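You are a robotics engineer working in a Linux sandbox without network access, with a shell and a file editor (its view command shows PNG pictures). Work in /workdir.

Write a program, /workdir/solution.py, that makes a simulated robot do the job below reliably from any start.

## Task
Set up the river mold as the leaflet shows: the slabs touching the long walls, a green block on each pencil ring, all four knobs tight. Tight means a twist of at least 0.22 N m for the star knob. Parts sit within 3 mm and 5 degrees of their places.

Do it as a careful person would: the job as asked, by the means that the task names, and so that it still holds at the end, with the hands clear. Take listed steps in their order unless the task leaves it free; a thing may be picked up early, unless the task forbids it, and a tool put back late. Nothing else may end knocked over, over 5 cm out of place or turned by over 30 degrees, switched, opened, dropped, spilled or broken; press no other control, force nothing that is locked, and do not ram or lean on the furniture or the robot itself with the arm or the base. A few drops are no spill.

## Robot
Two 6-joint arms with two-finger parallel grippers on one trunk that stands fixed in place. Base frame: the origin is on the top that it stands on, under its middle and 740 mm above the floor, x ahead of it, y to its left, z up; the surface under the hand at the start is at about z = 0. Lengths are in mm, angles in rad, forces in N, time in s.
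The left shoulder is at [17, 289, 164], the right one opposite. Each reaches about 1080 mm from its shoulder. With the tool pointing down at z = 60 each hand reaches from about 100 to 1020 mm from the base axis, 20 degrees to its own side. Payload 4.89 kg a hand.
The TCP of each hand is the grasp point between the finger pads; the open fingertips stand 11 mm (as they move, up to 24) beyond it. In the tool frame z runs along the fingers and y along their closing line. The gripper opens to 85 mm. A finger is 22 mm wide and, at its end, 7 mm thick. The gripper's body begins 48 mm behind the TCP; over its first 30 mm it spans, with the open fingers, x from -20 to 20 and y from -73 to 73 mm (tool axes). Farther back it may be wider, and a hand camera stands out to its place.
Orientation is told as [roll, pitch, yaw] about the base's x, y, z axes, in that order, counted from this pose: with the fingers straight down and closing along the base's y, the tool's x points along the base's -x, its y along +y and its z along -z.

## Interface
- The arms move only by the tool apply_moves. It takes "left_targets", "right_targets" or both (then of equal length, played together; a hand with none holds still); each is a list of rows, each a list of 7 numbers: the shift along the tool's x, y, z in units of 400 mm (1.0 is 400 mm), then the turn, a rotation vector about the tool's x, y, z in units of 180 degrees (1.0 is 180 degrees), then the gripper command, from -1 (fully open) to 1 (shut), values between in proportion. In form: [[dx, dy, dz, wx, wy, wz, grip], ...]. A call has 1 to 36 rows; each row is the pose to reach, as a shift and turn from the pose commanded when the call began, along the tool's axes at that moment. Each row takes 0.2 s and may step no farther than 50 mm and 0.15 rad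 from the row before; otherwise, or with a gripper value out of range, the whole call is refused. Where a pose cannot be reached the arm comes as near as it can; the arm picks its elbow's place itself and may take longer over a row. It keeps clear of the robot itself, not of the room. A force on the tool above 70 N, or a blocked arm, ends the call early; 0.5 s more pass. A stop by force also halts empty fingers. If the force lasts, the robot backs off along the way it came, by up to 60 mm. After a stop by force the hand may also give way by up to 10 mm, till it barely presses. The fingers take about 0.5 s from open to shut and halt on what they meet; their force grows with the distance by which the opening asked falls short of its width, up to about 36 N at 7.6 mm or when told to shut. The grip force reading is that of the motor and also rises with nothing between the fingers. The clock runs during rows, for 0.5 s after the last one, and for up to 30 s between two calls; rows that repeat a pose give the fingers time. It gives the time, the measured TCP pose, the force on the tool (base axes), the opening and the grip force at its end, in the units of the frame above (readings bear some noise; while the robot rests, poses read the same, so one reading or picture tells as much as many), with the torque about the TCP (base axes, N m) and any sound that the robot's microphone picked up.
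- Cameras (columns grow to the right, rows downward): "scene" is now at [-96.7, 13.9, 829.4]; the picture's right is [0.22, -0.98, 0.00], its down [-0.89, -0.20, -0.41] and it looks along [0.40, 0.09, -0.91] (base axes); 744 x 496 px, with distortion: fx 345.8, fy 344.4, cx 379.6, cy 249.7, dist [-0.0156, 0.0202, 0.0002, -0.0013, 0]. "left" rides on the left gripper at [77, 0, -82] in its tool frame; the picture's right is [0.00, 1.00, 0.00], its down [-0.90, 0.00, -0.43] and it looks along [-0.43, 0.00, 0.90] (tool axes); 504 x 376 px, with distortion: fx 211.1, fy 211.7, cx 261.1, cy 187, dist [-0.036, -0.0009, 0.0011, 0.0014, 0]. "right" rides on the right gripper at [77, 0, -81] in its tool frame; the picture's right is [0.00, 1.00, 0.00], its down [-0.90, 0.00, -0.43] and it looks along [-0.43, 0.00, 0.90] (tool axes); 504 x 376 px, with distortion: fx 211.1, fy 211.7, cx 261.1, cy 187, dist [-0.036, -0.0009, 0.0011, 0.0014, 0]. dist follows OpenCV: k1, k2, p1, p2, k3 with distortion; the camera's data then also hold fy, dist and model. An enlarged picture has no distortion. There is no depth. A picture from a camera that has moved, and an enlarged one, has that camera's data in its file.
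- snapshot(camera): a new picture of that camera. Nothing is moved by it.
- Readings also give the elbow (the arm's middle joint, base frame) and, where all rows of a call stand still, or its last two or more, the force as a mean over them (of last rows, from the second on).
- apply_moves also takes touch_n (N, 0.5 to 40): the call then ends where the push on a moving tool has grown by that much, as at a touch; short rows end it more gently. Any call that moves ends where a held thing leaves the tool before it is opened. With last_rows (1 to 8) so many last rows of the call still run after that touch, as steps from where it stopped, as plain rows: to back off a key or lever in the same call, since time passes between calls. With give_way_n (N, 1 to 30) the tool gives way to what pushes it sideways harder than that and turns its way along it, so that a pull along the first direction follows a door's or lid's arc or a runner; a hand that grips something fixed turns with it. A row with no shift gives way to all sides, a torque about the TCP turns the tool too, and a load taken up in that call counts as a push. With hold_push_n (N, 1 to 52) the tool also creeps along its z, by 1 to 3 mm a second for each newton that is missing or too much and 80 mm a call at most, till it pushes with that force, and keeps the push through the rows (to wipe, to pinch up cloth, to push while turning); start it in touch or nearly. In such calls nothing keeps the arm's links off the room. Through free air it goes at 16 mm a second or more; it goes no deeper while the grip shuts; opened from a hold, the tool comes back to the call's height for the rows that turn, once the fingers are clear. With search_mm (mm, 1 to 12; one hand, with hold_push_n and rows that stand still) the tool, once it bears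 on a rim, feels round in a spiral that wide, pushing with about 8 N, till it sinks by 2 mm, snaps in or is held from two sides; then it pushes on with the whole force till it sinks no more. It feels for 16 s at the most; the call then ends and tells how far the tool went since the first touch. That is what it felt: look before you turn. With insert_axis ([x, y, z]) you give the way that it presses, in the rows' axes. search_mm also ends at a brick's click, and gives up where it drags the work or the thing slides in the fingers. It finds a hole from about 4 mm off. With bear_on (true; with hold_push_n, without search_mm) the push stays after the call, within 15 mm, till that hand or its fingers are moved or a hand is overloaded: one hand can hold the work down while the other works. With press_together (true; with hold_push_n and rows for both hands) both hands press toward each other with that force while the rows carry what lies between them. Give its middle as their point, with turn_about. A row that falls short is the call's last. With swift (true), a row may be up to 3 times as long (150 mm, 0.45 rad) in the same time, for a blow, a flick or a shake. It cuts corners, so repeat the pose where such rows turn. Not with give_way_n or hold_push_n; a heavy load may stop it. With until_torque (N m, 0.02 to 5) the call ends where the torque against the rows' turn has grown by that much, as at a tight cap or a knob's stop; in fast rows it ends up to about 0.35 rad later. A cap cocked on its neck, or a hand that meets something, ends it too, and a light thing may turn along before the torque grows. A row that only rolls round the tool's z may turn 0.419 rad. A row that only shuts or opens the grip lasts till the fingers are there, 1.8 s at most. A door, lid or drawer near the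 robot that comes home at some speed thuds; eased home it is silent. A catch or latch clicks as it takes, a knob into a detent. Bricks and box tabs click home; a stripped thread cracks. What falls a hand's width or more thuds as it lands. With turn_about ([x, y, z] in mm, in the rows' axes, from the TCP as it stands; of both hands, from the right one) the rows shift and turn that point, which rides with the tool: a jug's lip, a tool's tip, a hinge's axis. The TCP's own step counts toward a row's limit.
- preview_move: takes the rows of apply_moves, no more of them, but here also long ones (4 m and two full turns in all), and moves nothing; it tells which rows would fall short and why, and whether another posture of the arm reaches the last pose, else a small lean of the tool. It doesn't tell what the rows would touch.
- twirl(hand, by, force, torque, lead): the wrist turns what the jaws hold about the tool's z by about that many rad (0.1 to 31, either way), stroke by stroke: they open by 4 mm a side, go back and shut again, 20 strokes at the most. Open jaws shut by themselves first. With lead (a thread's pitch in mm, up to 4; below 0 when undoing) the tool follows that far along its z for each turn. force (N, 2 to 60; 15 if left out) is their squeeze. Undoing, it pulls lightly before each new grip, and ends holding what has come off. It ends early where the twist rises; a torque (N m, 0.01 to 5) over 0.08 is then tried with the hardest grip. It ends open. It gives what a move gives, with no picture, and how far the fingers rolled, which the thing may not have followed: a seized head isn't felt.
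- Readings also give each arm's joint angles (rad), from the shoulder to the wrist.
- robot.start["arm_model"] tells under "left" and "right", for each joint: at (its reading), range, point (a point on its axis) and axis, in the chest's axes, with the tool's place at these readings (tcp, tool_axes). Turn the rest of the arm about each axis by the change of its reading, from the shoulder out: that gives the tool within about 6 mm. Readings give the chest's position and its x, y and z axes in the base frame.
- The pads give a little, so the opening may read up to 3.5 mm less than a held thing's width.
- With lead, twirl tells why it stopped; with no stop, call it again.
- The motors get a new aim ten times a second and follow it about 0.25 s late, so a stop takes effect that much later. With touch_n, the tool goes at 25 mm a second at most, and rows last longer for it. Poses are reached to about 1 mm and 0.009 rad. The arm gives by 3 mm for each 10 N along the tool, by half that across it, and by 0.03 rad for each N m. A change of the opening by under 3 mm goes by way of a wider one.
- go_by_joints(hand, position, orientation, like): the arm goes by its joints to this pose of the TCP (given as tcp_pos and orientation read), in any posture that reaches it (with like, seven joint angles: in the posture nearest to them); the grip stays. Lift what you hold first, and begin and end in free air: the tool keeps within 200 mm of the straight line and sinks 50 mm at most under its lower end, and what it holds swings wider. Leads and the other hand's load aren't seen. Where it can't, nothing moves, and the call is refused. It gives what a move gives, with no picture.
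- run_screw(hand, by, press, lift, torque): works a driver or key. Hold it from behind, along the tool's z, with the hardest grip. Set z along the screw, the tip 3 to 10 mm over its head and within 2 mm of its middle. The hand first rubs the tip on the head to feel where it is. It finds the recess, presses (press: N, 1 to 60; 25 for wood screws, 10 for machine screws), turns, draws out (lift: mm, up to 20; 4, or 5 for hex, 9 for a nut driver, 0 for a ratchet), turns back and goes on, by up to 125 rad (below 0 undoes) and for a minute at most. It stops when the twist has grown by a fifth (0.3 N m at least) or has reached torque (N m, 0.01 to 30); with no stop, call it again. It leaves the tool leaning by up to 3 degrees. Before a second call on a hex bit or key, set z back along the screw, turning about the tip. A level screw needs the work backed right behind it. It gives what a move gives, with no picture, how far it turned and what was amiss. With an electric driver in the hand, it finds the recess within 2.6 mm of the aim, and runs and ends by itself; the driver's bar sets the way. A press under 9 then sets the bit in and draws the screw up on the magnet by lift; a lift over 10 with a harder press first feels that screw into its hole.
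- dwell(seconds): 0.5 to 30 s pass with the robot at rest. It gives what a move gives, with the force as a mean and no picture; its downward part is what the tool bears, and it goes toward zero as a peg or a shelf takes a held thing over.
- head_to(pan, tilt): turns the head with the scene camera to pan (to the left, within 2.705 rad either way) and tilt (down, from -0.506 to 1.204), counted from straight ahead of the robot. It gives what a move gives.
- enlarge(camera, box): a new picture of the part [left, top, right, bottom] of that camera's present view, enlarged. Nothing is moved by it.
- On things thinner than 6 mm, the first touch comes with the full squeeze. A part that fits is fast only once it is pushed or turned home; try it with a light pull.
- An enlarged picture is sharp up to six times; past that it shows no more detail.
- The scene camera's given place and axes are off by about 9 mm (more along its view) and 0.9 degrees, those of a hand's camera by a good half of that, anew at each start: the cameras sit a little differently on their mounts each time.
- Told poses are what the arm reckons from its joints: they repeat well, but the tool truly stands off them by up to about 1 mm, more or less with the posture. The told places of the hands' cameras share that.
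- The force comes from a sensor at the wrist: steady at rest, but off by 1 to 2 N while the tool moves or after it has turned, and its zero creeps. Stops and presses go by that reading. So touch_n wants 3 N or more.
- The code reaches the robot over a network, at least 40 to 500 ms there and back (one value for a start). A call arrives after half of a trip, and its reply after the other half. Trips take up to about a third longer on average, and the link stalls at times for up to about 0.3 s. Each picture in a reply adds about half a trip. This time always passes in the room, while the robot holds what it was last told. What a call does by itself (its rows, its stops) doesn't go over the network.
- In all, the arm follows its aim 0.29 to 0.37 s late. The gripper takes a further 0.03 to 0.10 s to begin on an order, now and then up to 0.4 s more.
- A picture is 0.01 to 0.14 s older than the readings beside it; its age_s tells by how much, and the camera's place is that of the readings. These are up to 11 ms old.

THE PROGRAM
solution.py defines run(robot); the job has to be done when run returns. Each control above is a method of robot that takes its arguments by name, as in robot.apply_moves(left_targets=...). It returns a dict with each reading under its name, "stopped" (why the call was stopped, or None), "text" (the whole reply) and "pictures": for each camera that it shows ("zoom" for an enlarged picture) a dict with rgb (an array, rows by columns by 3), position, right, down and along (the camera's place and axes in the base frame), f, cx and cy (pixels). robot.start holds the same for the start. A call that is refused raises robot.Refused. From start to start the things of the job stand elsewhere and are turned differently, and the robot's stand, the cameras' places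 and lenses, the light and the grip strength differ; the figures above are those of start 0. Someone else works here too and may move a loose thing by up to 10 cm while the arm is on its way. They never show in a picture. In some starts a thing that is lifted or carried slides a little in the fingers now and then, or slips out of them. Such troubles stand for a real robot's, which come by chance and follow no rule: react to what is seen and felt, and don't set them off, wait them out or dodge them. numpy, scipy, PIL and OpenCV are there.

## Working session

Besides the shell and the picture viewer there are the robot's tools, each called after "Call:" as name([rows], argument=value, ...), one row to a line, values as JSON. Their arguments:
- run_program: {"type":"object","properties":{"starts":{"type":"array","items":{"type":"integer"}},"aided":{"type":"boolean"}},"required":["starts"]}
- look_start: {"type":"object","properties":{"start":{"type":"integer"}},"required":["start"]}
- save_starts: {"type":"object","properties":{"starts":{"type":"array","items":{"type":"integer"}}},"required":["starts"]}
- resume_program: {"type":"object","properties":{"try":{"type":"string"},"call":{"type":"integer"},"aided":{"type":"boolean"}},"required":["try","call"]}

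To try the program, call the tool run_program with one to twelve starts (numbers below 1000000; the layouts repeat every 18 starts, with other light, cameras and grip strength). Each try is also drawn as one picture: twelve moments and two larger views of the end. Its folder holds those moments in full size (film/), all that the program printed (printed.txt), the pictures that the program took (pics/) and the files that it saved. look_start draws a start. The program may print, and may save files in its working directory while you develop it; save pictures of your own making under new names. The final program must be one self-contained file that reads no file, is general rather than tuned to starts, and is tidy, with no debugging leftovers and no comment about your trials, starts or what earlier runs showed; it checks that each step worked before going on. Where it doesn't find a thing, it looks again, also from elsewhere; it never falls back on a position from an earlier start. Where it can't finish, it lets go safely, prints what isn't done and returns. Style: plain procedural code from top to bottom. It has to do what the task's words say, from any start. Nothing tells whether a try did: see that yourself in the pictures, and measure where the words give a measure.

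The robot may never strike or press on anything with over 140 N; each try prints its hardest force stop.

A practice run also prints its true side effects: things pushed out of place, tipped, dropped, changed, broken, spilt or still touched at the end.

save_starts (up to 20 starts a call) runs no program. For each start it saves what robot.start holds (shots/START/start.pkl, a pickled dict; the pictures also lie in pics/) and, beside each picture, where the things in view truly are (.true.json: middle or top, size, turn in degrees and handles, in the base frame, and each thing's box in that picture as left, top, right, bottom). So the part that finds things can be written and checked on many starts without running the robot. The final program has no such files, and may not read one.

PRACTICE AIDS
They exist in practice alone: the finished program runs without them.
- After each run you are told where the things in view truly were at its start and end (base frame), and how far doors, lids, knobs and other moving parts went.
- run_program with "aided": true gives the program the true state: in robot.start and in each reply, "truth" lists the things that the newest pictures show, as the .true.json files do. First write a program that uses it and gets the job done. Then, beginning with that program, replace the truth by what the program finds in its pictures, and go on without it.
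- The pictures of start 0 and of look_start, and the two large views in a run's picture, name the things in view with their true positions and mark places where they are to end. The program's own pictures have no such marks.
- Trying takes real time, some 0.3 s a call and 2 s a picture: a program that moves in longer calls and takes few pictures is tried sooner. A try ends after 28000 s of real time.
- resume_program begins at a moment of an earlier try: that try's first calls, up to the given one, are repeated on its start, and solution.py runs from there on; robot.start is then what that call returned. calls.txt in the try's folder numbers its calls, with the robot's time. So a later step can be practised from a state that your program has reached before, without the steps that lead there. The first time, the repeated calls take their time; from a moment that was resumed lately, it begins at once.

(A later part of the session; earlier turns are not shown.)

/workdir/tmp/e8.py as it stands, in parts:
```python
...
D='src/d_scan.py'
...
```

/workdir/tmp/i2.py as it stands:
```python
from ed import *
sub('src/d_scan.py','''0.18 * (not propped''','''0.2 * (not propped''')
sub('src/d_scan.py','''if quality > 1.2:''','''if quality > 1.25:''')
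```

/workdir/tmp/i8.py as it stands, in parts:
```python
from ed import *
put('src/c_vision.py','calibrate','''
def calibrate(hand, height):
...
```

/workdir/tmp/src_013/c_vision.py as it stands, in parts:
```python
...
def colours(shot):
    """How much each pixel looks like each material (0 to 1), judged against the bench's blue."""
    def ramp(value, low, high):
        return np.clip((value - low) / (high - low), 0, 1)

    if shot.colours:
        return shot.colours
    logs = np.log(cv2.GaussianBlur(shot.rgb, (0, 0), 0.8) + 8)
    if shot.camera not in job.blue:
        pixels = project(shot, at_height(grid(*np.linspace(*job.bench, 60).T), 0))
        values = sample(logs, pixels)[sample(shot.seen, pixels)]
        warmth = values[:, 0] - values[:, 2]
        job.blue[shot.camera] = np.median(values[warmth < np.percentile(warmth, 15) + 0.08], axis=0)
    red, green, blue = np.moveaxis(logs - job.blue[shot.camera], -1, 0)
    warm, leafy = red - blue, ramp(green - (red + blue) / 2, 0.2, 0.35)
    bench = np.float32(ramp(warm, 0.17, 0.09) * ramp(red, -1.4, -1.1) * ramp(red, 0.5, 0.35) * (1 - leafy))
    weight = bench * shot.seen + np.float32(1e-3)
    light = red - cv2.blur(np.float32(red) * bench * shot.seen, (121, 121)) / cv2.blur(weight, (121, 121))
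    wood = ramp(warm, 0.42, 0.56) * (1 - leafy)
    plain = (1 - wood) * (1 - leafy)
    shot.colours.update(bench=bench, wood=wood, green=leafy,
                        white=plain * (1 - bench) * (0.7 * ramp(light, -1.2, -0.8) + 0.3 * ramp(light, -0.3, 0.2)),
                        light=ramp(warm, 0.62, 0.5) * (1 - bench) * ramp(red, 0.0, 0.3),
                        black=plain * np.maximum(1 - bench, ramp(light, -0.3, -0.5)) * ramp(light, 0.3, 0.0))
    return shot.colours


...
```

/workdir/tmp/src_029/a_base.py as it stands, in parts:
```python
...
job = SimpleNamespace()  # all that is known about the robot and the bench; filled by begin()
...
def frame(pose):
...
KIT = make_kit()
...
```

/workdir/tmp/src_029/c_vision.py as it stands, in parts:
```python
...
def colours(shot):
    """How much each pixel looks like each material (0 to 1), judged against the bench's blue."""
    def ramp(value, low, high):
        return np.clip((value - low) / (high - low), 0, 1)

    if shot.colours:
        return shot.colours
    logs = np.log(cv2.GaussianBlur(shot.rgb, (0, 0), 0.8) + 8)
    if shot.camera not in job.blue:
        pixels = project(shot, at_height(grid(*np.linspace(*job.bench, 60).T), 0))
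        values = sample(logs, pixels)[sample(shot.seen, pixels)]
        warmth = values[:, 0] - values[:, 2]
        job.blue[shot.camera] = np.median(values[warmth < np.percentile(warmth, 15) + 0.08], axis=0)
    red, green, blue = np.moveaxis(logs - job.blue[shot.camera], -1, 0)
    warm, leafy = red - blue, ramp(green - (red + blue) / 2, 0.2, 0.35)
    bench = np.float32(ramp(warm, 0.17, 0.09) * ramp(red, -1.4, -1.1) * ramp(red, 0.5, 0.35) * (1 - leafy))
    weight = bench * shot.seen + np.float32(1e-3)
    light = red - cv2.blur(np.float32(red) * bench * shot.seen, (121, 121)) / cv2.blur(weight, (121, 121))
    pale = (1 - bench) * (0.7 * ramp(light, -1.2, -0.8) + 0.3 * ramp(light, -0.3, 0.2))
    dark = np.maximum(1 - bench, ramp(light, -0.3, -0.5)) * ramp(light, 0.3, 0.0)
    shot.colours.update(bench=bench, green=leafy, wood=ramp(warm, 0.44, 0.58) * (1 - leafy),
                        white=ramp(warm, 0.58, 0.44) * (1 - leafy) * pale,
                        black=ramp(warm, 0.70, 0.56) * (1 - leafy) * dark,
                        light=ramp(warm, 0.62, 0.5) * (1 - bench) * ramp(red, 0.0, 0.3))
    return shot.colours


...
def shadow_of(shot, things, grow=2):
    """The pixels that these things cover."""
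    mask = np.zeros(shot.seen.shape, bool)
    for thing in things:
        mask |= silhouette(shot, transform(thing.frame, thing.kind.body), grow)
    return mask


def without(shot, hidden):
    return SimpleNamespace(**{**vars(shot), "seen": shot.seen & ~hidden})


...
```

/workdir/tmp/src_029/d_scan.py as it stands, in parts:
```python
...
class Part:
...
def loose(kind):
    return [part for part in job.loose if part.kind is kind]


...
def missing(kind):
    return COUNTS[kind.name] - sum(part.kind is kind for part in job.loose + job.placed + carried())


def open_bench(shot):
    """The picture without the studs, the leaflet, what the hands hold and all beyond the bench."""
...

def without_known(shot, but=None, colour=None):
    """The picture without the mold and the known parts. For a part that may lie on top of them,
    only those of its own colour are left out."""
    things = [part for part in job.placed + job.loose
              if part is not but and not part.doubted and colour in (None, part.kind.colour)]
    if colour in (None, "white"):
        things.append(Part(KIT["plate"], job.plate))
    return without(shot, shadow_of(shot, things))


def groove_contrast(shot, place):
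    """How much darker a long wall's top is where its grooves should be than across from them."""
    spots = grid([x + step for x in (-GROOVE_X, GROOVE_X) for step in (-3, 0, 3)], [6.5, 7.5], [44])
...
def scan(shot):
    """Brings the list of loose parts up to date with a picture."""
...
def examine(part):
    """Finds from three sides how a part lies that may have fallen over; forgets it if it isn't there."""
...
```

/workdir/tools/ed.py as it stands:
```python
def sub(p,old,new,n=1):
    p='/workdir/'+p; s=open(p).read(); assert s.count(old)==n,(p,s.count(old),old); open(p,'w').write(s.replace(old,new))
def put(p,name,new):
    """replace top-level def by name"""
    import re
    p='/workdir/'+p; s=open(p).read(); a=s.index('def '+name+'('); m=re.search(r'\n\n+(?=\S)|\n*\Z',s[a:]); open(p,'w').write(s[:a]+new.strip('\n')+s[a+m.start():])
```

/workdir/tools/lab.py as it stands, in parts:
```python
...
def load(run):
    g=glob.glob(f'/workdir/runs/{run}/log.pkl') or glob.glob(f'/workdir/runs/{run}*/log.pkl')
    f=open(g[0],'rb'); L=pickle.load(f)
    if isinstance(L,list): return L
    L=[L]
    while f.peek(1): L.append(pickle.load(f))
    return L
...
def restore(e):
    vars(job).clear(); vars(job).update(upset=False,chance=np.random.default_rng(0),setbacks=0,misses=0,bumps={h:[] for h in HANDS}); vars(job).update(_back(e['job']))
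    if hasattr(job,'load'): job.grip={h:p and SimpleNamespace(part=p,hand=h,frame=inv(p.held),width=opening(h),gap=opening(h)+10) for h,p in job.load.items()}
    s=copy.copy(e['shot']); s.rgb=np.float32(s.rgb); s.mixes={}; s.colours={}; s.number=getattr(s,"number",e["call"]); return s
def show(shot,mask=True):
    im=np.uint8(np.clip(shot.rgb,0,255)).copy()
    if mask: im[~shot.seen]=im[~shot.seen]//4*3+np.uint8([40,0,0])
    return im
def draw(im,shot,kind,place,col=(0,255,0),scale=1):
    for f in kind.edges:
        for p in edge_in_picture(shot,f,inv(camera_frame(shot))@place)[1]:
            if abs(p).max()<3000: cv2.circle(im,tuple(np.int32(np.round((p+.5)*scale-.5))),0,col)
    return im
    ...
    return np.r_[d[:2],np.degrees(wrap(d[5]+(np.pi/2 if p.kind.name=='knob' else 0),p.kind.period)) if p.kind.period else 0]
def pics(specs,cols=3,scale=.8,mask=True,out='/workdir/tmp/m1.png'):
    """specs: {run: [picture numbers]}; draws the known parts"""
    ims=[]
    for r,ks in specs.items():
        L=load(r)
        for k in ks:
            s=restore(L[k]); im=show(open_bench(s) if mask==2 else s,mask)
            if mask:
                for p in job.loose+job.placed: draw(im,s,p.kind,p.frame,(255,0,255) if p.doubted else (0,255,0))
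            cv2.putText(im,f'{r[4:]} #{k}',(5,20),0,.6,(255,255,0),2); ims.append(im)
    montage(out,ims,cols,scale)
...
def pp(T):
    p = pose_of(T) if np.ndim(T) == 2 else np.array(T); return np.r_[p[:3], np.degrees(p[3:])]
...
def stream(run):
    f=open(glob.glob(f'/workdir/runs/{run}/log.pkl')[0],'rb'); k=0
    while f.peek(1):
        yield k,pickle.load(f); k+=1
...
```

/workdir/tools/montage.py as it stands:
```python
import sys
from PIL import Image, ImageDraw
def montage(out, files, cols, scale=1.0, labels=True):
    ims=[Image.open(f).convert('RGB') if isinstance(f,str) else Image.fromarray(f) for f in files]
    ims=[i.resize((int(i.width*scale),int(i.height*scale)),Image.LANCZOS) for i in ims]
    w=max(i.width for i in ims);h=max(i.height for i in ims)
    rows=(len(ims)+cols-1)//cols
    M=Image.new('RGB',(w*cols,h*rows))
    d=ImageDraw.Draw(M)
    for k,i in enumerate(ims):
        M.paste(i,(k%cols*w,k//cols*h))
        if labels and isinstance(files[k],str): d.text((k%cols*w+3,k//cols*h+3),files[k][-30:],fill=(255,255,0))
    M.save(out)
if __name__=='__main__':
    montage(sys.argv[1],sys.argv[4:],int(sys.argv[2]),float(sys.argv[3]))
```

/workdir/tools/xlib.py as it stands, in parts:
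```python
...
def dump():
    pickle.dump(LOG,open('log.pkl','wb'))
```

Call:
run_program(starts=[120,121,122,123,124,125,126,127,128,129,130,131], aided=true)

```text
start 120: the program ran to its end; ended at 198 s after 107 calls; force stops 0; side effects: none; picture: runs/033_start120/film.png
truly, at the start (base frame, mm): walnut slab middle [237.0, 313.0, 10.0], turned 177.0 degrees; long wall middle [429.0, 497.0, 22.0], turned 0.0 degrees; short wall middle [430.0, -142.0, 22.0], turned -69.0 degrees; clamp bar middle [417.0, -275.0, 7.0], turned -97.0 degrees; walnut slab middle [347.0, 410.0, 10.0], turned 4.0 degrees; long wall middle [358.0, 573.0, 22.0], turned 173.0 degrees; short wall middle [525.0, -216.0, 22.0], turned -83.0 degrees; clamp bar middle [485.0, -405.0, 7.0], turned 108.0 degrees; hold-down block middle [160.0, 48.0, 12.0], turned -47.0 degrees; hold-down block middle [171.0, -253.0, 12.0], turned 135.0 degrees; hold-down block middle [314.0, -142.0, 12.0], turned -69.0 degrees; hold-down block middle [261.0, -308.0, 12.0], turned -175.0 degrees; star knob middle [250.0, -431.0, 10.0], turned 53.0 degrees; star knob middle [45.0, -133.0, 10.0], turned -174.0 degrees; star knob middle [152.0, -160.0, 10.0], turned -143.0 degrees; star knob middle [21.0, -224.0, 10.0], turned -37.0 degrees
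truly, at the end (base frame, mm): walnut slab middle [237.0, 313.0, 10.0], turned 177.0 degrees; long wall middle [453.0, 90.0, 40.0], turned -90.0 degrees; short wall middle [369.0, 100.0, 24.0], turned -147.0 degrees; clamp bar middle [417.0, -275.0, 7.0], turned -97.0 degrees; walnut slab middle [347.0, 410.0, 10.0], turned 4.0 degrees; long wall middle [283.0, 90.0, 40.0], turned 90.0 degrees; short wall middle [369.0, 227.0, 40.0], turned -90.0 degrees; clamp bar middle [485.0, -405.0, 7.0], turned 108.0 degrees; hold-down block middle [160.0, 48.0, 12.0], turned -47.0 degrees; hold-down block middle [171.0, -253.0, 12.0], turned 135.0 degrees; hold-down block middle [314.0, -142.0, 12.0], turned -69.0 degrees; hold-down block middle [261.0, -308.0, 12.0], turned -175.0 degrees; star knob middle [250.0, -431.0, 10.0], turned 53.0 degrees; star knob middle [45.0, -133.0, 10.0], turned -174.0 degrees; star knob middle [152.0, -160.0, 10.0], turned -143.0 degrees; star knob middle [21.0, -224.0, 10.0], turned -37.0 degrees
real 357 cpu 18 pictures 41 MB 244
<run_path>.Done

start 121: the program ran to its end; ended at 149 s after 78 calls; force stops 0; side effects: none; picture: runs/033_start121/film.png
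truly, at the start (base frame, mm): walnut slab middle [346.0, 314.0, 10.0], turned 4.0 degrees; long wall middle [342.0, 480.0, 22.0], turned 2.0 degrees; short wall middle [473.0, -424.0, 22.0], turned -103.0 degrees; clamp bar middle [384.0, -273.0, 7.0], turned 76.0 degrees; walnut slab middle [422.0, 411.0, 10.0], turned 2.0 degrees; long wall middle [323.0, 601.0, 22.0], turned -6.0 degrees; short wall middle [427.0, -114.0, 22.0], turned 114.0 degrees; clamp bar middle [367.0, -356.0, 7.0], turned 94.0 degrees; hold-down block middle [142.0, -66.0, 12.0], turned -42.0 degrees; hold-down block middle [145.0, 2.0, 12.0], turned 51.0 degrees; hold-down block middle [474.0, -192.0, 12.0], turned 144.0 degrees; hold-down block middle [273.0, -183.0, 12.0], turned -77.0 degrees; star knob middle [96.0, -264.0, 10.0], turned -29.0 degrees; star knob middle [238.0, -111.0, 10.0], turned -66.0 degrees; star knob middle [175.0, -176.0, 10.0], turned 42.0 degrees; star knob middle [320.0, -430.0, 10.0], turned 7.0 degrees
truly, at the end (base frame, mm): walnut slab middle [346.0, 314.0, 10.0], turned 4.0 degrees; long wall middle [453.0, 90.0, 40.0], turned -90.0 degrees; short wall middle [473.0, -424.0, 22.0], turned -103.0 degrees; clamp bar middle [384.0, -273.0, 7.0], turned 76.0 degrees; walnut slab middle [422.0, 411.0, 10.0], turned 2.0 degrees; long wall middle [311.0, 71.0, 40.0], turned 84.0 degrees; short wall middle [427.0, -114.0, 22.0], turned 114.0 degrees; clamp bar middle [367.0, -356.0, 7.0], turned 94.0 degrees; hold-down block middle [142.0, -66.0, 12.0], turned -42.0 degrees; hold-down block middle [145.0, 2.0, 12.0], turned 51.0 degrees; hold-down block middle [474.0, -192.0, 12.0], turned 144.0 degrees; hold-down block middle [273.0, -183.0, 12.0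], turned -77.0 degrees; star knob middle [96.0, -264.0, 10.0], turned -29.0 degrees; star knob middle [238.0, -111.0, 10.0], turned -66.0 degrees; star knob middle [175.0, -176.0, 10.0], turned 42.0 degrees; star knob middle [320.0, -430.0, 10.0], turned 7.0 degrees
real 254 cpu 15 pictures 33 MB 241
<run_path>.Done

start 122: the program ran to its end; ended at 215 s after 114 calls; force stops 0; side effects: none; picture: runs/033_start122/film.png
truly, at the start (base frame, mm): walnut slab middle [370.0, 259.0, 10.0], turned -1.0 degrees; long wall middle [369.0, 426.0, 22.0], turned 0.0 degrees; short wall middle [440.0, -172.0, 22.0], turned -96.0 degrees; clamp bar middle [426.0, -314.0, 7.0], turned -90.0 degrees; walnut slab middle [333.0, 356.0, 10.0], turned -1.0 degrees; long wall middle [367.0, 565.0, 22.0], turned 142.0 degrees; short wall middle [453.0, -240.0, 22.0], turned -112.0 degrees; clamp bar middle [637.0, -378.0, 7.0], turned 7.0 degrees; hold-down block middle [189.0, -41.0, 12.0], turned -63.0 degrees; hold-down block middle [383.0, -425.0, 12.0], turned -45.0 degrees; hold-down block middle [133.0, -97.0, 12.0], turned 33.0 degrees; hold-down block middle [259.0, -154.0, 12.0], turned -3.0 degrees; star knob middle [178.0, -195.0, 10.0], turned 177.0 degrees; star knob middle [445.0, -414.0, 10.0], turned 54.0 degrees; star knob middle [261.0, -319.0, 10.0], turned 68.0 degrees; leaflet middle [622.0, 115.0, 133.0], turned -92.0 degrees
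truly, at the end (base frame, mm): walnut slab middle [370.0, 259.0, 10.0], turned -1.0 degrees; long wall middle [454.0, 41.0, 40.0], turned -90.0 degrees; short wall middle [369.0, 176.0, 40.0], turned -89.0 degrees; clamp bar middle [426.0, -314.0, 7.0], turned -90.0 degrees; walnut slab middle [333.0, 356.0, 10.0], turned -1.0 degrees; long wall middle [283.0, 40.0, 40.0], turned 90.0 degrees; short wall middle [371.0, -21.0, 24.0], turned -37.0 degrees; clamp bar middle [637.0, -378.0, 7.0], turned 7.0 degrees; hold-down block middle [189.0, -41.0, 12.0], turned -63.0 degrees; hold-down block middle [383.0, -425.0, 12.0], turned -45.0 degrees; hold-down block middle [133.0, -97.0, 12.0], turned 33.0 degrees; hold-down block middle [259.0, -154.0, 12.0], turned -3.0 degrees; star knob middle [178.0, -195.0, 10.0], turned 177.0 degrees; star knob middle [445.0, -414.0, 10.0], turned 54.0 degrees; star knob middle [261.0, -319.0, 10.0], turned 68.0 degrees; address label middle [306.0, 782.0, 75.0], turned -90.0 degrees
real 367 cpu 20 pictures 46 MB 244
<run_path>.Done

start 123: the program ran to its end; ended at 152 s after 74 calls; force stops 0; side effects: none; picture: runs/033_start123/film.png
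truly, at the start (base frame, mm): walnut slab middle [297.0, 317.0, 10.0], turned -180.0 degrees; short wall middle [532.0, -208.0, 22.0], turned -83.0 degrees; clamp bar middle [514.0, -306.0, 7.0], turned 83.0 degrees; walnut slab middle [275.0, 402.0, 10.0], turned -2.0 degrees; short wall middle [291.0, -372.0, 22.0], turned 8.0 degrees; clamp bar middle [242.0, -143.0, 7.0], turned -88.0 degrees; hold-down block middle [236.0, 100.0, 12.0], turned 167.0 degrees; hold-down block middle [184.0, -273.0, 12.0], turned 10.0 degrees; hold-down block middle [411.0, -392.0, 12.0], turned -113.0 degrees; hold-down block middle [316.0, -246.0, 12.0], turned 86.0 degrees; star knob middle [257.0, -212.0, 10.0], turned -8.0 degrees; star knob middle [397.0, -181.0, 10.0], turned -34.0 degrees; star knob middle [160.0, 49.0, 10.0], turned -67.0 degrees; star knob middle [172.0, -337.0, 10.0], turned 81.0 degrees; leaflet middle [637.0, 56.0, 133.0], turned -93.0 degrees
truly, at the end (base frame, mm): walnut slab middle [297.0, 317.0, 10.0], turned -180.0 degrees; long wall middle [453.0, 90.0, 40.0], turned -90.0 degrees; short wall middle [532.0, -208.0, 22.0], turned -83.0 degrees; clamp bar middle [514.0, -306.0, 7.0], turned 83.0 degrees; walnut slab middle [275.0, 402.0, 10.0], turned -2.0 degrees; long wall middle [345.0, 108.0, 28.0], turned 85.0 degrees; short wall middle [291.0, -372.0, 22.0], turned 8.0 degrees; clamp bar middle [242.0, -143.0, 7.0], turned -88.0 degrees; hold-down block middle [236.0, 100.0, 12.0], turned 167.0 degrees; hold-down block middle [184.0, -273.0, 12.0], turned 10.0 degrees; hold-down block middle [411.0, -392.0, 12.0], turned -113.0 degrees; hold-down block middle [316.0, -246.0, 12.0], turned 86.0 degrees; star knob middle [257.0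, -212.0, 10.0], turned -8.0 degrees; star knob middle [397.0, -181.0, 10.0], turned -34.0 degrees; star knob middle [160.0, 49.0, 10.0], turned -67.0 degrees; star knob middle [172.0, -337.0, 10.0], turned 81.0 degrees
real 249 cpu 17 pictures 31 MB 242
<run_path>.Done

start 124: the program ran to its end; ended at 194 s after 110 calls; force stops 0; side effects: none; picture: runs/033_start124/film.png
truly, at the start (base frame, mm): walnut slab middle [331.0, 309.0, 10.0], turned 4.0 degrees; long wall middle [363.0, 475.0, 22.0], turned 4.0 degrees; short wall middle [368.0, -168.0, 22.0], turned -97.0 degrees; clamp bar middle [514.0, -229.0, 7.0], turned -89.0 degrees; walnut slab middle [373.0, 400.0, 10.0], turned 0.0 degrees; long wall middle [337.0, 550.0, 22.0], turned -176.0 degrees; short wall middle [510.0, -274.0, 22.0], turned 88.0 degrees; clamp bar middle [535.0, -378.0, 7.0], turned -99.0 degrees; hold-down block middle [217.0, -293.0, 12.0], turned -139.0 degrees; hold-down block middle [102.0, -214.0, 12.0], turned -18.0 degrees; hold-down block middle [205.0, -33.0, 12.0], turned 111.0 degrees; hold-down block middle [501.0, -14.0, 12.0], turned 115.0 degrees; star knob middle [336.0, -294.0, 10.0], turned 97.0 degrees; star knob middle [313.0, -414.0, 10.0], turned -101.0 degrees; star knob middle [143.0, 34.0, 10.0], turned -109.0 degrees; star knob middle [243.0, -353.0, 10.0], turned 71.0 degrees
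truly, at the end (base frame, mm): walnut slab middle [331.0, 309.0, 10.0], turned 4.0 degrees; long wall middle [283.0, 90.0, 40.0], turned 90.0 degrees; short wall middle [363.0, 103.0, 24.0], turned -126.0 degrees; clamp bar middle [514.0, -229.0, 7.0], turned -89.0 degrees; walnut slab middle [373.0, 400.0, 10.0], turned 0.0 degrees; long wall middle [453.0, 90.0, 40.0], turned -90.0 degrees; short wall middle [369.0, 227.0, 40.0], turned 90.0 degrees; clamp bar middle [535.0, -378.0, 7.0], turned -99.0 degrees; hold-down block middle [217.0, -293.0, 12.0], turned -139.0 degrees; hold-down block middle [102.0, -214.0, 12.0], turned -18.0 degrees; hold-down block middle [205.0, -33.0, 12.0], turned 111.0 degrees; hold-down block middle [501.0, -14.0, 12.0], turned 115.0 degrees; star knob middle [336.0, -294.0, 10.0], turned 97.0 degrees; star knob middle [313.0, -414.0, 10.0], turned -101.0 degrees; star knob middle [143.0, 34.0, 10.0], turned -109.0 degrees; star knob middle [243.0, -353.0, 10.0], turned 71.0 degrees
real 340 cpu 20 pictures 45 MB 243
<run_path>.Done

start 125: the program ran to its end; ended at 205 s after 97 calls; force stops 0; side effects: none; picture: runs/033_start125/film.png
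truly, at the start (base frame, mm): walnut slab middle [365.0, 313.0, 10.0], turned 2.0 degrees; long wall middle [462.0, 480.0, 22.0], turned -8.0 degrees; short wall middle [458.0, -392.0, 22.0], turned 72.0 degrees; clamp bar middle [484.0, -210.0, 7.0], turned -110.0 degrees; walnut slab middle [314.0, 402.0, 10.0], turned 0.0 degrees; long wall middle [513.0, 582.0, 22.0], turned -15.0 degrees; short wall middle [186.0, -124.0, 22.0], turned -1.0 degrees; clamp bar middle [487.0, -312.0, 7.0], turned 80.0 degrees; hold-down block middle [234.0, 7.0, 12.0], turned -169.0 degrees; hold-down block middle [176.0, 127.0, 12.0], turned -17.0 degrees; hold-down block middle [110.0, -245.0, 12.0], turned 9.0 degrees; hold-down block middle [149.0, 72.0, 12.0], turned -79.0 degrees; star knob middle [263.0, -198.0, 10.0], turned -172.0 degrees; star knob middle [408.0, -120.0, 10.0], turned 53.0 degrees; star knob middle [542.0, -98.0, 10.0], turned 8.0 degrees; star knob middle [210.0, -312.0, 10.0], turned -126.0 degrees
truly, at the end (base frame, mm): walnut slab middle [365.0, 313.0, 10.0], turned 2.0 degrees; long wall middle [453.0, 90.0, 40.0], turned -90.0 degrees; short wall middle [358.0, 173.0, 48.0], turned 0.0 degrees; clamp bar middle [484.0, -210.0, 7.0], turned -110.0 degrees; walnut slab middle [314.0, 402.0, 10.0], turned 0.0 degrees; long wall middle [283.0, 90.0, 40.0], turned 90.0 degrees; short wall middle [186.0, -124.0, 22.0], turned -1.0 degrees; clamp bar middle [487.0, -312.0, 7.0], turned 80.0 degrees; hold-down block middle [234.0, 7.0, 12.0], turned -169.0 degrees; hold-down block middle [176.0, 127.0, 12.0], turned -17.0 degrees; hold-down block middle [110.0, -245.0, 12.0], turned 9.0 degrees; hold-down block middle [149.0, 72.0, 12.0],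 turned -79.0 degrees; star knob middle [263.0, -198.0, 10.0], turned -172.0 degrees; star knob middle [408.0, -120.0, 10.0], turned 53.0 degrees; star knob middle [542.0, -98.0, 10.0], turned 8.0 degrees; star knob middle [210.0, -312.0, 10.0], turned -126.0 degrees
real 363 cpu 18 pictures 39 MB 246
<run_path>.Done

start 126: the program ran to its end; ended at 121 s after 54 calls; force stops 0; side effects: none; picture: runs/033_start126/film.png
truly, at the start (base frame, mm): walnut slab middle [390.0, 302.0, 10.0], turned 173.0 degrees; long wall middle [327.0, 514.0, 22.0], turned 5.0 degrees; short wall middle [519.0, -74.0, 22.0], turned -5.0 degrees; clamp bar middle [428.0, -290.0, 7.0], turned -87.0 degrees; walnut slab middle [404.0, 417.0, 10.0], turned -5.0 degrees; short wall middle [225.0, -88.0, 22.0], turned 178.0 degrees; clamp bar middle [461.0, -228.0, 7.0], turned 94.0 degrees; hold-down block middle [196.0, 98.0, 12.0], turned 43.0 degrees; hold-down block middle [61.0, -174.0, 12.0], turned -98.0 degrees; hold-down block middle [147.0, -72.0, 12.0], turned 17.0 degrees; hold-down block middle [422.0, -126.0, 12.0], turned -45.0 degrees; star knob middle [419.0, -416.0, 10.0], turned -16.0 degrees; star knob middle [254.0, -344.0, 10.0], turned 71.0 degrees; star knob middle [609.0, -326.0, 10.0], turned 14.0 degrees; star knob middle [285.0, -165.0, 10.0], turned 122.0 degrees; leaflet middle [650.0, 78.0, 133.0], turned -90.0 degrees
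truly, at the end (base frame, mm): walnut slab middle [390.0, 302.0, 10.0], turned 173.0 degrees; long wall middle [376.0, 89.0, 40.0], turned -85.0 degrees; short wall middle [519.0, -74.0, 22.0], turned -5.0 degrees; clamp bar middle [428.0, -290.0, 7.0], turned -87.0 degrees; walnut slab middle [404.0, 417.0, 10.0], turned -5.0 degrees; long wall middle [365.0, 621.0, 22.0], turned -160.0 degrees; short wall middle [225.0, -88.0, 22.0], turned 178.0 degrees; clamp bar middle [461.0, -228.0, 7.0], turned 94.0 degrees; hold-down block middle [196.0, 98.0, 12.0], turned 43.0 degrees; hold-down block middle [61.0, -174.0, 12.0], turned -98.0 degrees; hold-down block middle [147.0, -72.0, 12.0], turned 17.0 degrees; hold-down block middle [422.0, -126.0, 12.0], turned -45.0 degrees; star knob middle [419.0, -416.0, 10.0], turned -16.0 degrees; star knob middle [254.0, -344.0, 10.0], turned 71.0 degrees; star knob middle [609.0, -326.0, 10.0], turned 14.0 degrees; star knob middle [285.0, -165.0, 10.0], turned 122.0 degrees
real 195 cpu 12 pictures 24 MB 233
<run_path>.Done

start 127: the program ran to its end; ended at 178 s after 90 calls; force stops 0; side effects: none; picture: runs/033_start127/film.png
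truly, at the start (base frame, mm): walnut slab middle [392.0, 317.0, 10.0], turned 180.0 degrees; long wall middle [379.0, 582.0, 22.0], turned -171.0 degrees; short wall middle [366.0, -126.0, 22.0], turned -73.0 degrees; clamp bar middle [431.0, -441.0, 7.0], turned -86.0 degrees; walnut slab middle [336.0, 419.0, 10.0], turned -4.0 degrees; long wall middle [517.0, 507.0, 22.0], turned 173.0 degrees; short wall middle [202.0, -66.0, 22.0], turned -33.0 degrees; clamp bar middle [508.0, -352.0, 7.0], turned -111.0 degrees; hold-down block middle [279.0, -225.0, 12.0], turned -48.0 degrees; hold-down block middle [489.0, -176.0, 12.0], turned -33.0 degrees; hold-down block middle [222.0, 178.0, 12.0], turned -109.0 degrees; hold-down block middle [424.0, -194.0, 12.0], turned -179.0 degrees; star knob middle [84.0, -122.0, 10.0], turned -38.0 degrees; star knob middle [178.0, -272.0, 10.0], turned -122.0 degrees; star knob middle [289.0, -359.0, 10.0], turned -89.0 degrees; star knob middle [564.0, -182.0, 10.0], turned 22.0 degrees
truly, at the end (base frame, mm): walnut slab middle [392.0, 317.0, 10.0], turned 180.0 degrees; long wall middle [283.0, 89.0, 40.0], turned 90.0 degrees; short wall middle [356.0, 161.0, 24.0], turned -10.0 degrees; clamp bar middle [431.0, -441.0, 7.0], turned -86.0 degrees; walnut slab middle [336.0, 419.0, 10.0], turned -4.0 degrees; long wall middle [453.0, 90.0, 40.0], turned -90.0 degrees; short wall middle [202.0, -66.0, 22.0], turned -33.0 degrees; clamp bar middle [508.0, -352.0, 7.0], turned -111.0 degrees; hold-down block middle [279.0, -225.0, 12.0], turned -48.0 degrees; hold-down block middle [489.0, -176.0, 12.0], turned -33.0 degrees; hold-down block middle [222.0, 178.0, 12.0], turned -109.0 degrees; hold-down block middle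 [424.0, -194.0, 12.0], turned -179.0 degrees; star knob middle [84.0, -122.0, 10.0], turned -38.0 degrees; star knob middle [178.0, -272.0, 10.0], turned -122.0 degrees; star knob middle [289.0, -359.0, 10.0], turned -89.0 degrees; star knob middle [564.0, -182.0, 10.0], turned 22.0 degrees
real 306 cpu 16 pictures 36 MB 242
<run_path>.Done

start 128: the program ran to its end; ended at 133 s after 59 calls; force stops 0; side effects: none; picture: runs/033_start128/film.png
truly, at the start (base frame, mm): walnut slab middle [159.0, 273.0, 10.0], turned 17.0 degrees; long wall middle [425.0, 615.0, 22.0], turned 172.0 degrees; short wall middle [386.0, -98.0, 22.0], turned 79.0 degrees; clamp bar middle [552.0, -253.0, 7.0], turned -76.0 degrees; walnut slab middle [362.0, 393.0, 10.0], turned -1.0 degrees; long wall middle [514.0, 469.0, 22.0], turned 4.0 degrees; short wall middle [345.0, -186.0, 22.0], turned -103.0 degrees; clamp bar middle [348.0, -332.0, 7.0], turned -87.0 degrees; hold-down block middle [195.0, -25.0, 12.0], turned 63.0 degrees; hold-down block middle [231.0, 32.0, 12.0], turned 47.0 degrees; hold-down block middle [226.0, 93.0, 12.0], turned -164.0 degrees; hold-down block middle [492.0, -377.0, 12.0], turned -171.0 degrees; star knob middle [181.0, -94.0, 10.0], turned -148.0 degrees; star knob middle [398.0, -437.0, 10.0], turned 106.0 degrees; star knob middle [305.0, -262.0, 10.0], turned -56.0 degrees; star knob middle [151.0, -224.0, 10.0], turned -119.0 degrees
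truly, at the end (base frame, mm): walnut slab middle [159.0, 273.0, 10.0], turned 17.0 degrees; long wall middle [425.0, 615.0, 22.0], turned 172.0 degrees; short wall middle [386.0, -98.0, 22.0], turned 79.0 degrees; clamp bar middle [552.0, -253.0, 7.0], turned -76.0 degrees; walnut slab middle [362.0, 393.0, 10.0], turned -1.0 degrees; long wall middle [497.0, 67.0, 20.0], turned -91.0 degrees; short wall middle [345.0, -186.0, 22.0], turned -103.0 degrees; clamp bar middle [348.0, -332.0, 7.0], turned -87.0 degrees; hold-down block middle [195.0, -25.0, 12.0], turned 63.0 degrees; hold-down block middle [231.0, 32.0, 12.0], turned 47.0 degrees; hold-down block middle [226.0, 93.0, 12.0], turned -164.0 degrees; hold-down block middle [492.0, -377.0, 12.0], turned -171.0 degrees; star knob middle [181.0, -94.0, 10.0], turned -148.0 degrees; star knob middle [398.0, -437.0, 10.0], turned 106.0 degrees; star knob middle [305.0, -262.0, 10.0], turned -56.0 degrees; star knob middle [151.0, -224.0, 10.0], turned -119.0 degrees
real 219 cpu 17 pictures 26 MB 244
<run_path>.Done

start 129: the program ran to its end; ended at 242 s after 118 calls; force stops 0; side effects: none; picture: runs/033_start129/film.png
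truly, at the start (base frame, mm): walnut slab middle [373.0, 310.0, 10.0], turned 0.0 degrees; long wall middle [457.0, 506.0, 22.0], turned 9.0 degrees; short wall middle [436.0, -133.0, 22.0], turned -86.0 degrees; clamp bar middle [471.0, -272.0, 7.0], turned -87.0 degrees; walnut slab middle [327.0, 404.0, 10.0], turned -172.0 degrees; long wall middle [380.0, 580.0, 22.0], turned -2.0 degrees; short wall middle [461.0, -203.0, 22.0], turned -104.0 degrees; clamp bar middle [178.0, -315.0, 7.0], turned 84.0 degrees; hold-down block middle [249.0, -413.0, 12.0], turned 163.0 degrees; hold-down block middle [499.0, 38.0, 12.0], turned -69.0 degrees; hold-down block middle [113.0, -142.0, 12.0], turned -19.0 degrees; hold-down block middle [223.0, -118.0, 12.0], turned -67.0 degrees; star knob middle [401.0, -407.0, 10.0], turned 149.0 degrees; star knob middle [328.0, -222.0, 10.0], turned -169.0 degrees; star knob middle [579.0, -338.0, 10.0], turned 78.0 degrees; star knob middle [165.0, -56.0, 10.0], turned 44.0 degrees
truly, at the end (base frame, mm): walnut slab middle [373.0, 310.0, 10.0], turned 0.0 degrees; long wall middle [283.0, 90.0, 40.0], turned 90.0 degrees; short wall middle [368.0, 227.0, 40.0], turned -90.0 degrees; clamp bar middle [471.0, -272.0, 7.0], turned -87.0 degrees; walnut slab middle [327.0, 404.0, 10.0], turned -172.0 degrees; long wall middle [453.0, 91.0, 40.0], turned -90.0 degrees; short wall middle [362.0, 59.0, 47.0], turned 0.0 degrees; clamp bar middle [178.0, -315.0, 7.0], turned 84.0 degrees; hold-down block middle [249.0, -413.0, 12.0], turned 163.0 degrees; hold-down block middle [499.0, 38.0, 12.0], turned -69.0 degrees; hold-down block middle [113.0, -142.0, 12.0], turned -19.0 degrees; hold-down block middle [223.0, -118.0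, 12.0], turned -67.0 degrees; star knob middle [401.0, -407.0, 10.0], turned 149.0 degrees; star knob middle [328.0, -222.0, 10.0], turned -169.0 degrees; star knob middle [579.0, -338.0, 10.0], turned 78.0 degrees; star knob middle [165.0, -56.0, 10.0], turned 44.0 degrees
real 393 cpu 20 pictures 47 MB 243
<run_path>.Done

start 130: the program ran to its end; ended at 123 s after 59 calls; force stops 0; side effects: none; picture: runs/033_start130/film.png
truly, at the start (base frame, mm): walnut slab middle [293.0, 304.0, 10.0], turned 5.0 degrees; long wall middle [403.0, 476.0, 22.0], turned -5.0 degrees; short wall middle [466.0, -409.0, 22.0], turned 81.0 degrees; clamp bar middle [486.0, -275.0, 7.0], turned -87.0 degrees; walnut slab middle [373.0, 400.0, 10.0], turned 0.0 degrees; long wall middle [431.0, 585.0, 22.0], turned -20.0 degrees; short wall middle [448.0, -175.0, 22.0], turned -90.0 degrees; clamp bar middle [468.0, -328.0, 7.0], turned -91.0 degrees; hold-down block middle [285.0, -165.0, 12.0], turned -169.0 degrees; hold-down block middle [610.0, -201.0, 12.0], turned 177.0 degrees; hold-down block middle [140.0, 97.0, 12.0], turned -147.0 degrees; hold-down block middle [170.0, 45.0, 12.0], turned 3.0 degrees; star knob middle [423.0, -131.0, 10.0], turned 173.0 degrees; star knob middle [100.0, -169.0, 10.0], turned -78.0 degrees; leaflet middle [615.0, 82.0, 133.0], turned -96.0 degrees
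truly, at the end (base frame, mm): walnut slab middle [293.0, 304.0, 10.0], turned 5.0 degrees; long wall middle [392.0, 102.0, 28.0], turned -102.0 degrees; short wall middle [466.0, -409.0, 22.0], turned 81.0 degrees; clamp bar middle [486.0, -275.0, 7.0], turned -87.0 degrees; walnut slab middle [373.0, 400.0, 10.0], turned 0.0 degrees; long wall middle [431.0, 585.0, 22.0], turned -20.0 degrees; short wall middle [448.0, -175.0, 22.0], turned -90.0 degrees; clamp bar middle [468.0, -328.0, 7.0], turned -91.0 degrees; hold-down block middle [285.0, -165.0, 12.0], turned -169.0 degrees; hold-down block middle [610.0, -201.0, 12.0], turned 177.0 degrees; hold-down block middle [140.0, 97.0, 12.0], turned -147.0 degrees; hold-down block middle [170.0, 45.0, 12.0], turned 3.0 degrees; star knob middle [423.0, -131.0, 10.0], turned 173.0 degrees; star knob middle [207.0, -388.0, 10.0], turned -66.0 degrees; star knob middle [100.0, -169.0, 10.0], turned -78.0 degrees; address label middle [306.0, 832.0, 75.0], turned -90.0 degrees
real 204 cpu 14 pictures 26 MB 244
<run_path>.Done

start 131: the program ran to its end; ended at 221 s after 100 calls; force stops 0; side effects: none; picture: runs/033_start131/film.png
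truly, at the start (base frame, mm): walnut slab middle [283.0, 315.0, 10.0], turned 0.0 degrees; long wall middle [526.0, 485.0, 22.0], turned 4.0 degrees; short wall middle [402.0, -111.0, 22.0], turned -82.0 degrees; clamp bar middle [574.0, -256.0, 7.0], turned -86.0 degrees; walnut slab middle [354.0, 409.0, 10.0], turned 1.0 degrees; long wall middle [412.0, 574.0, 22.0], turned -170.0 degrees; short wall middle [410.0, -161.0, 22.0], turned -85.0 degrees; clamp bar middle [453.0, -327.0, 7.0], turned -90.0 degrees; hold-down block middle [498.0, 81.0, 12.0], turned -128.0 degrees; hold-down block middle [356.0, -209.0, 12.0], turned 170.0 degrees; hold-down block middle [415.0, -247.0, 12.0], turned 84.0 degrees; hold-down block middle [198.0, 104.0, 12.0], turned -125.0 degrees; star knob middle [231.0, -246.0, 10.0], turned 133.0 degrees; star knob middle [334.0, -438.0, 10.0], turned -64.0 degrees; star knob middle [420.0, -417.0, 10.0], turned -131.0 degrees; star knob middle [221.0, -314.0, 10.0], turned -134.0 degrees
truly, at the end (base frame, mm): walnut slab middle [283.0, 315.0, 10.0], turned 0.0 degrees; long wall middle [453.0, 90.0, 40.0], turned -90.0 degrees; short wall middle [402.0, -111.0, 22.0], turned -82.0 degrees; clamp bar middle [574.0, -256.0, 7.0], turned -86.0 degrees; walnut slab middle [354.0, 409.0, 10.0], turned 1.0 degrees; long wall middle [283.0, 90.0, 40.0], turned 90.0 degrees; short wall middle [384.0, 182.0, 49.0], turned 0.0 degrees; clamp bar middle [453.0, -327.0, 7.0], turned -90.0 degrees; hold-down block middle [498.0, 81.0, 12.0], turned -128.0 degrees; hold-down block middle [356.0, -209.0, 12.0], turned 170.0 degrees; hold-down block middle [415.0, -247.0, 12.0], turned 84.0 degrees; hold-down block middle [198.0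, 104.0, 12.0], turned -125.0 degrees; star knob middle [231.0, -246.0, 10.0], turned 133.0 degrees; star knob middle [334.0, -438.0, 10.0], turned -64.0 degrees; star knob middle [420.0, -417.0, 10.0], turned -131.0 degrees; star knob middle [221.0, -314.0, 10.0], turned -134.0 degrees
real 378 cpu 20 pictures 42 MB 246
<run_path>.Done
```

```bash
cd /workdir && cat > tmp/a1.py <<'E'
from lab import *
ims=[]; D={}
for n in range(120,132):
    L=[e for k,e in stream(f'033_start{n}')][-4:]
    D[n]=L
    s=restore(L[0]); im=show(s,False); cv2.putText(im,f'{n}',(5,20),0,.6,(255,255,0),2); ims.append(im)
pickle.dump(D,open('/workdir/tmp/onmold.pkl','wb'))
montage('/workdir/tmp/m1.png',ims,4,.85)
E
./py tmp/a1.py
```

```text
(no output)
```

View /workdir/tmp/m1.png

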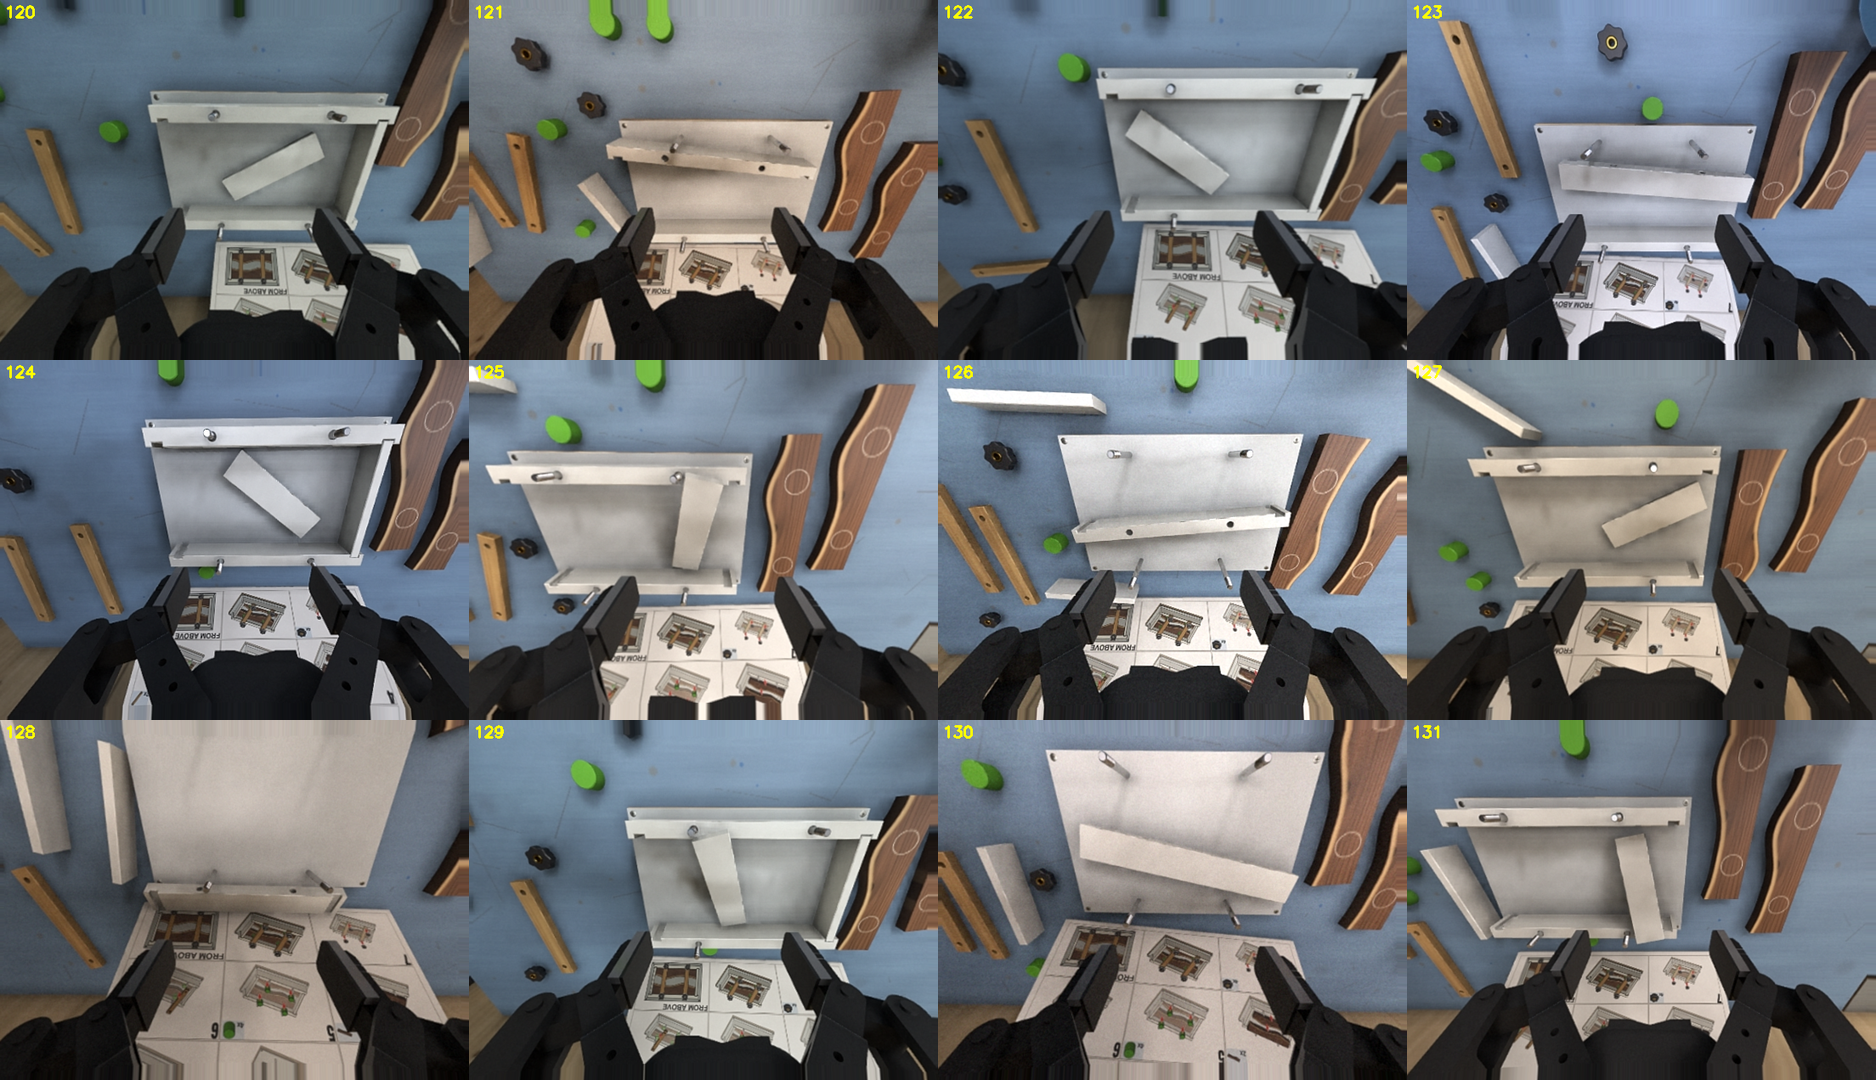

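```bash
cd /workdir && cp -r src tmp/src_033 && cat > tmp/e1.py <<'E'
from ed import *
put('src/d_scan.py','without_known','''
def without_known(shot, but=None, colour=None):
    """The picture without the mold and the known parts. For a part that may lie on top of them, only
    those of its own colour are left out. A white one stands out from the plate by the shade round it."""
    plate = shadow_of(shot, [Part(KIT["plate"], job.plate)])
    things = [part for part in job.placed + job.loose
              if part is not but and not part.doubted and colour in (None, part.kind.colour)]
    rest = without(shot, shadow_of(shot, things) | plate & (colour is None))
    if colour == "white":
        rest.colours = {**colours(shot), "white": colours(shot)["white"] * (1 - plate * colours(shot)["shade"])}
    return rest
''')
sub('src/c_vision.py','''                        light=ramp(warm, 0.62, 0.5) * (1 - bench) * ramp(red, 0.0, 0.3))''','''                        light=ramp(warm, 0.62, 0.5) * (1 - bench) * ramp(red, 0.0, 0.3),
                        shade=ramp(ndimage.gaussian_filter(green, 5) - green, 0, 0.025))''')
E
PYTHONPATH=tools python3 tmp/e1.py && ./build.sh && cat > tmp/a2.py <<'E'
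from lab import *
D=pickle.load(open('/workdir/tmp/onmold.pkl','rb')); ims=[]
sel=[int(a) for a in sys.argv[1:]] or list(D)
for n in sel:
    L=D[n]; found=None
    for i in range(3):
        s=restore(L[i]); job.mount_offset={}
        kind=[k for k in (KIT['long wall'],KIT['short wall']) if missing(k)][0]
        before=list(job.loose); t=time.time(); scan(s)
        new=[p for p in job.loose if p not in before]
        print(n,i,kind.name,[pp(p.frame@p.kind.middle).round() for p in new],round(time.time()-t,1))
        if i==0: 
            w=without_known(open_bench(s),colour='white') if not new else without_known(open_bench(s),new[0],colour='white')
            im0=np.uint8(np.dstack([colours(w)['white']*255]*3)*(0.5+0.5*w.seen[...,None]))
        if new and not found: found=new[0]
    shots=[restore(L[i]) for i in range(3)]
    im=show(shots[0],False)
    if found:
        draw(im0,shots[0],found.kind,found.frame,(255,0,0))
        it=iter(shots); S.view=lambda *a,**k: next(it)
        job.loose.append(found); t=time.time(); examine(found)
        print('   examined',found in job.loose and pp(found.frame@found.kind.middle).round(1),round(time.time()-t,1))
        if found in job.loose: draw(im,shots[0],found.kind,found.frame,(255,0,0))
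    print('   truth',[(t['centre'],t['yaw']) for t in L[3]['truth'] if t['name']==kind.name])
    ims+=[im0[40:330,80:500],im[40:330,80:500]]
montage('/workdir/tmp/m1.png',ims,6,.75)
E
./py tmp/a2.py
```

```text
Still running in the background as job /tmp/bash_jobs.1000/e795809ede81 (pid 12653).
```

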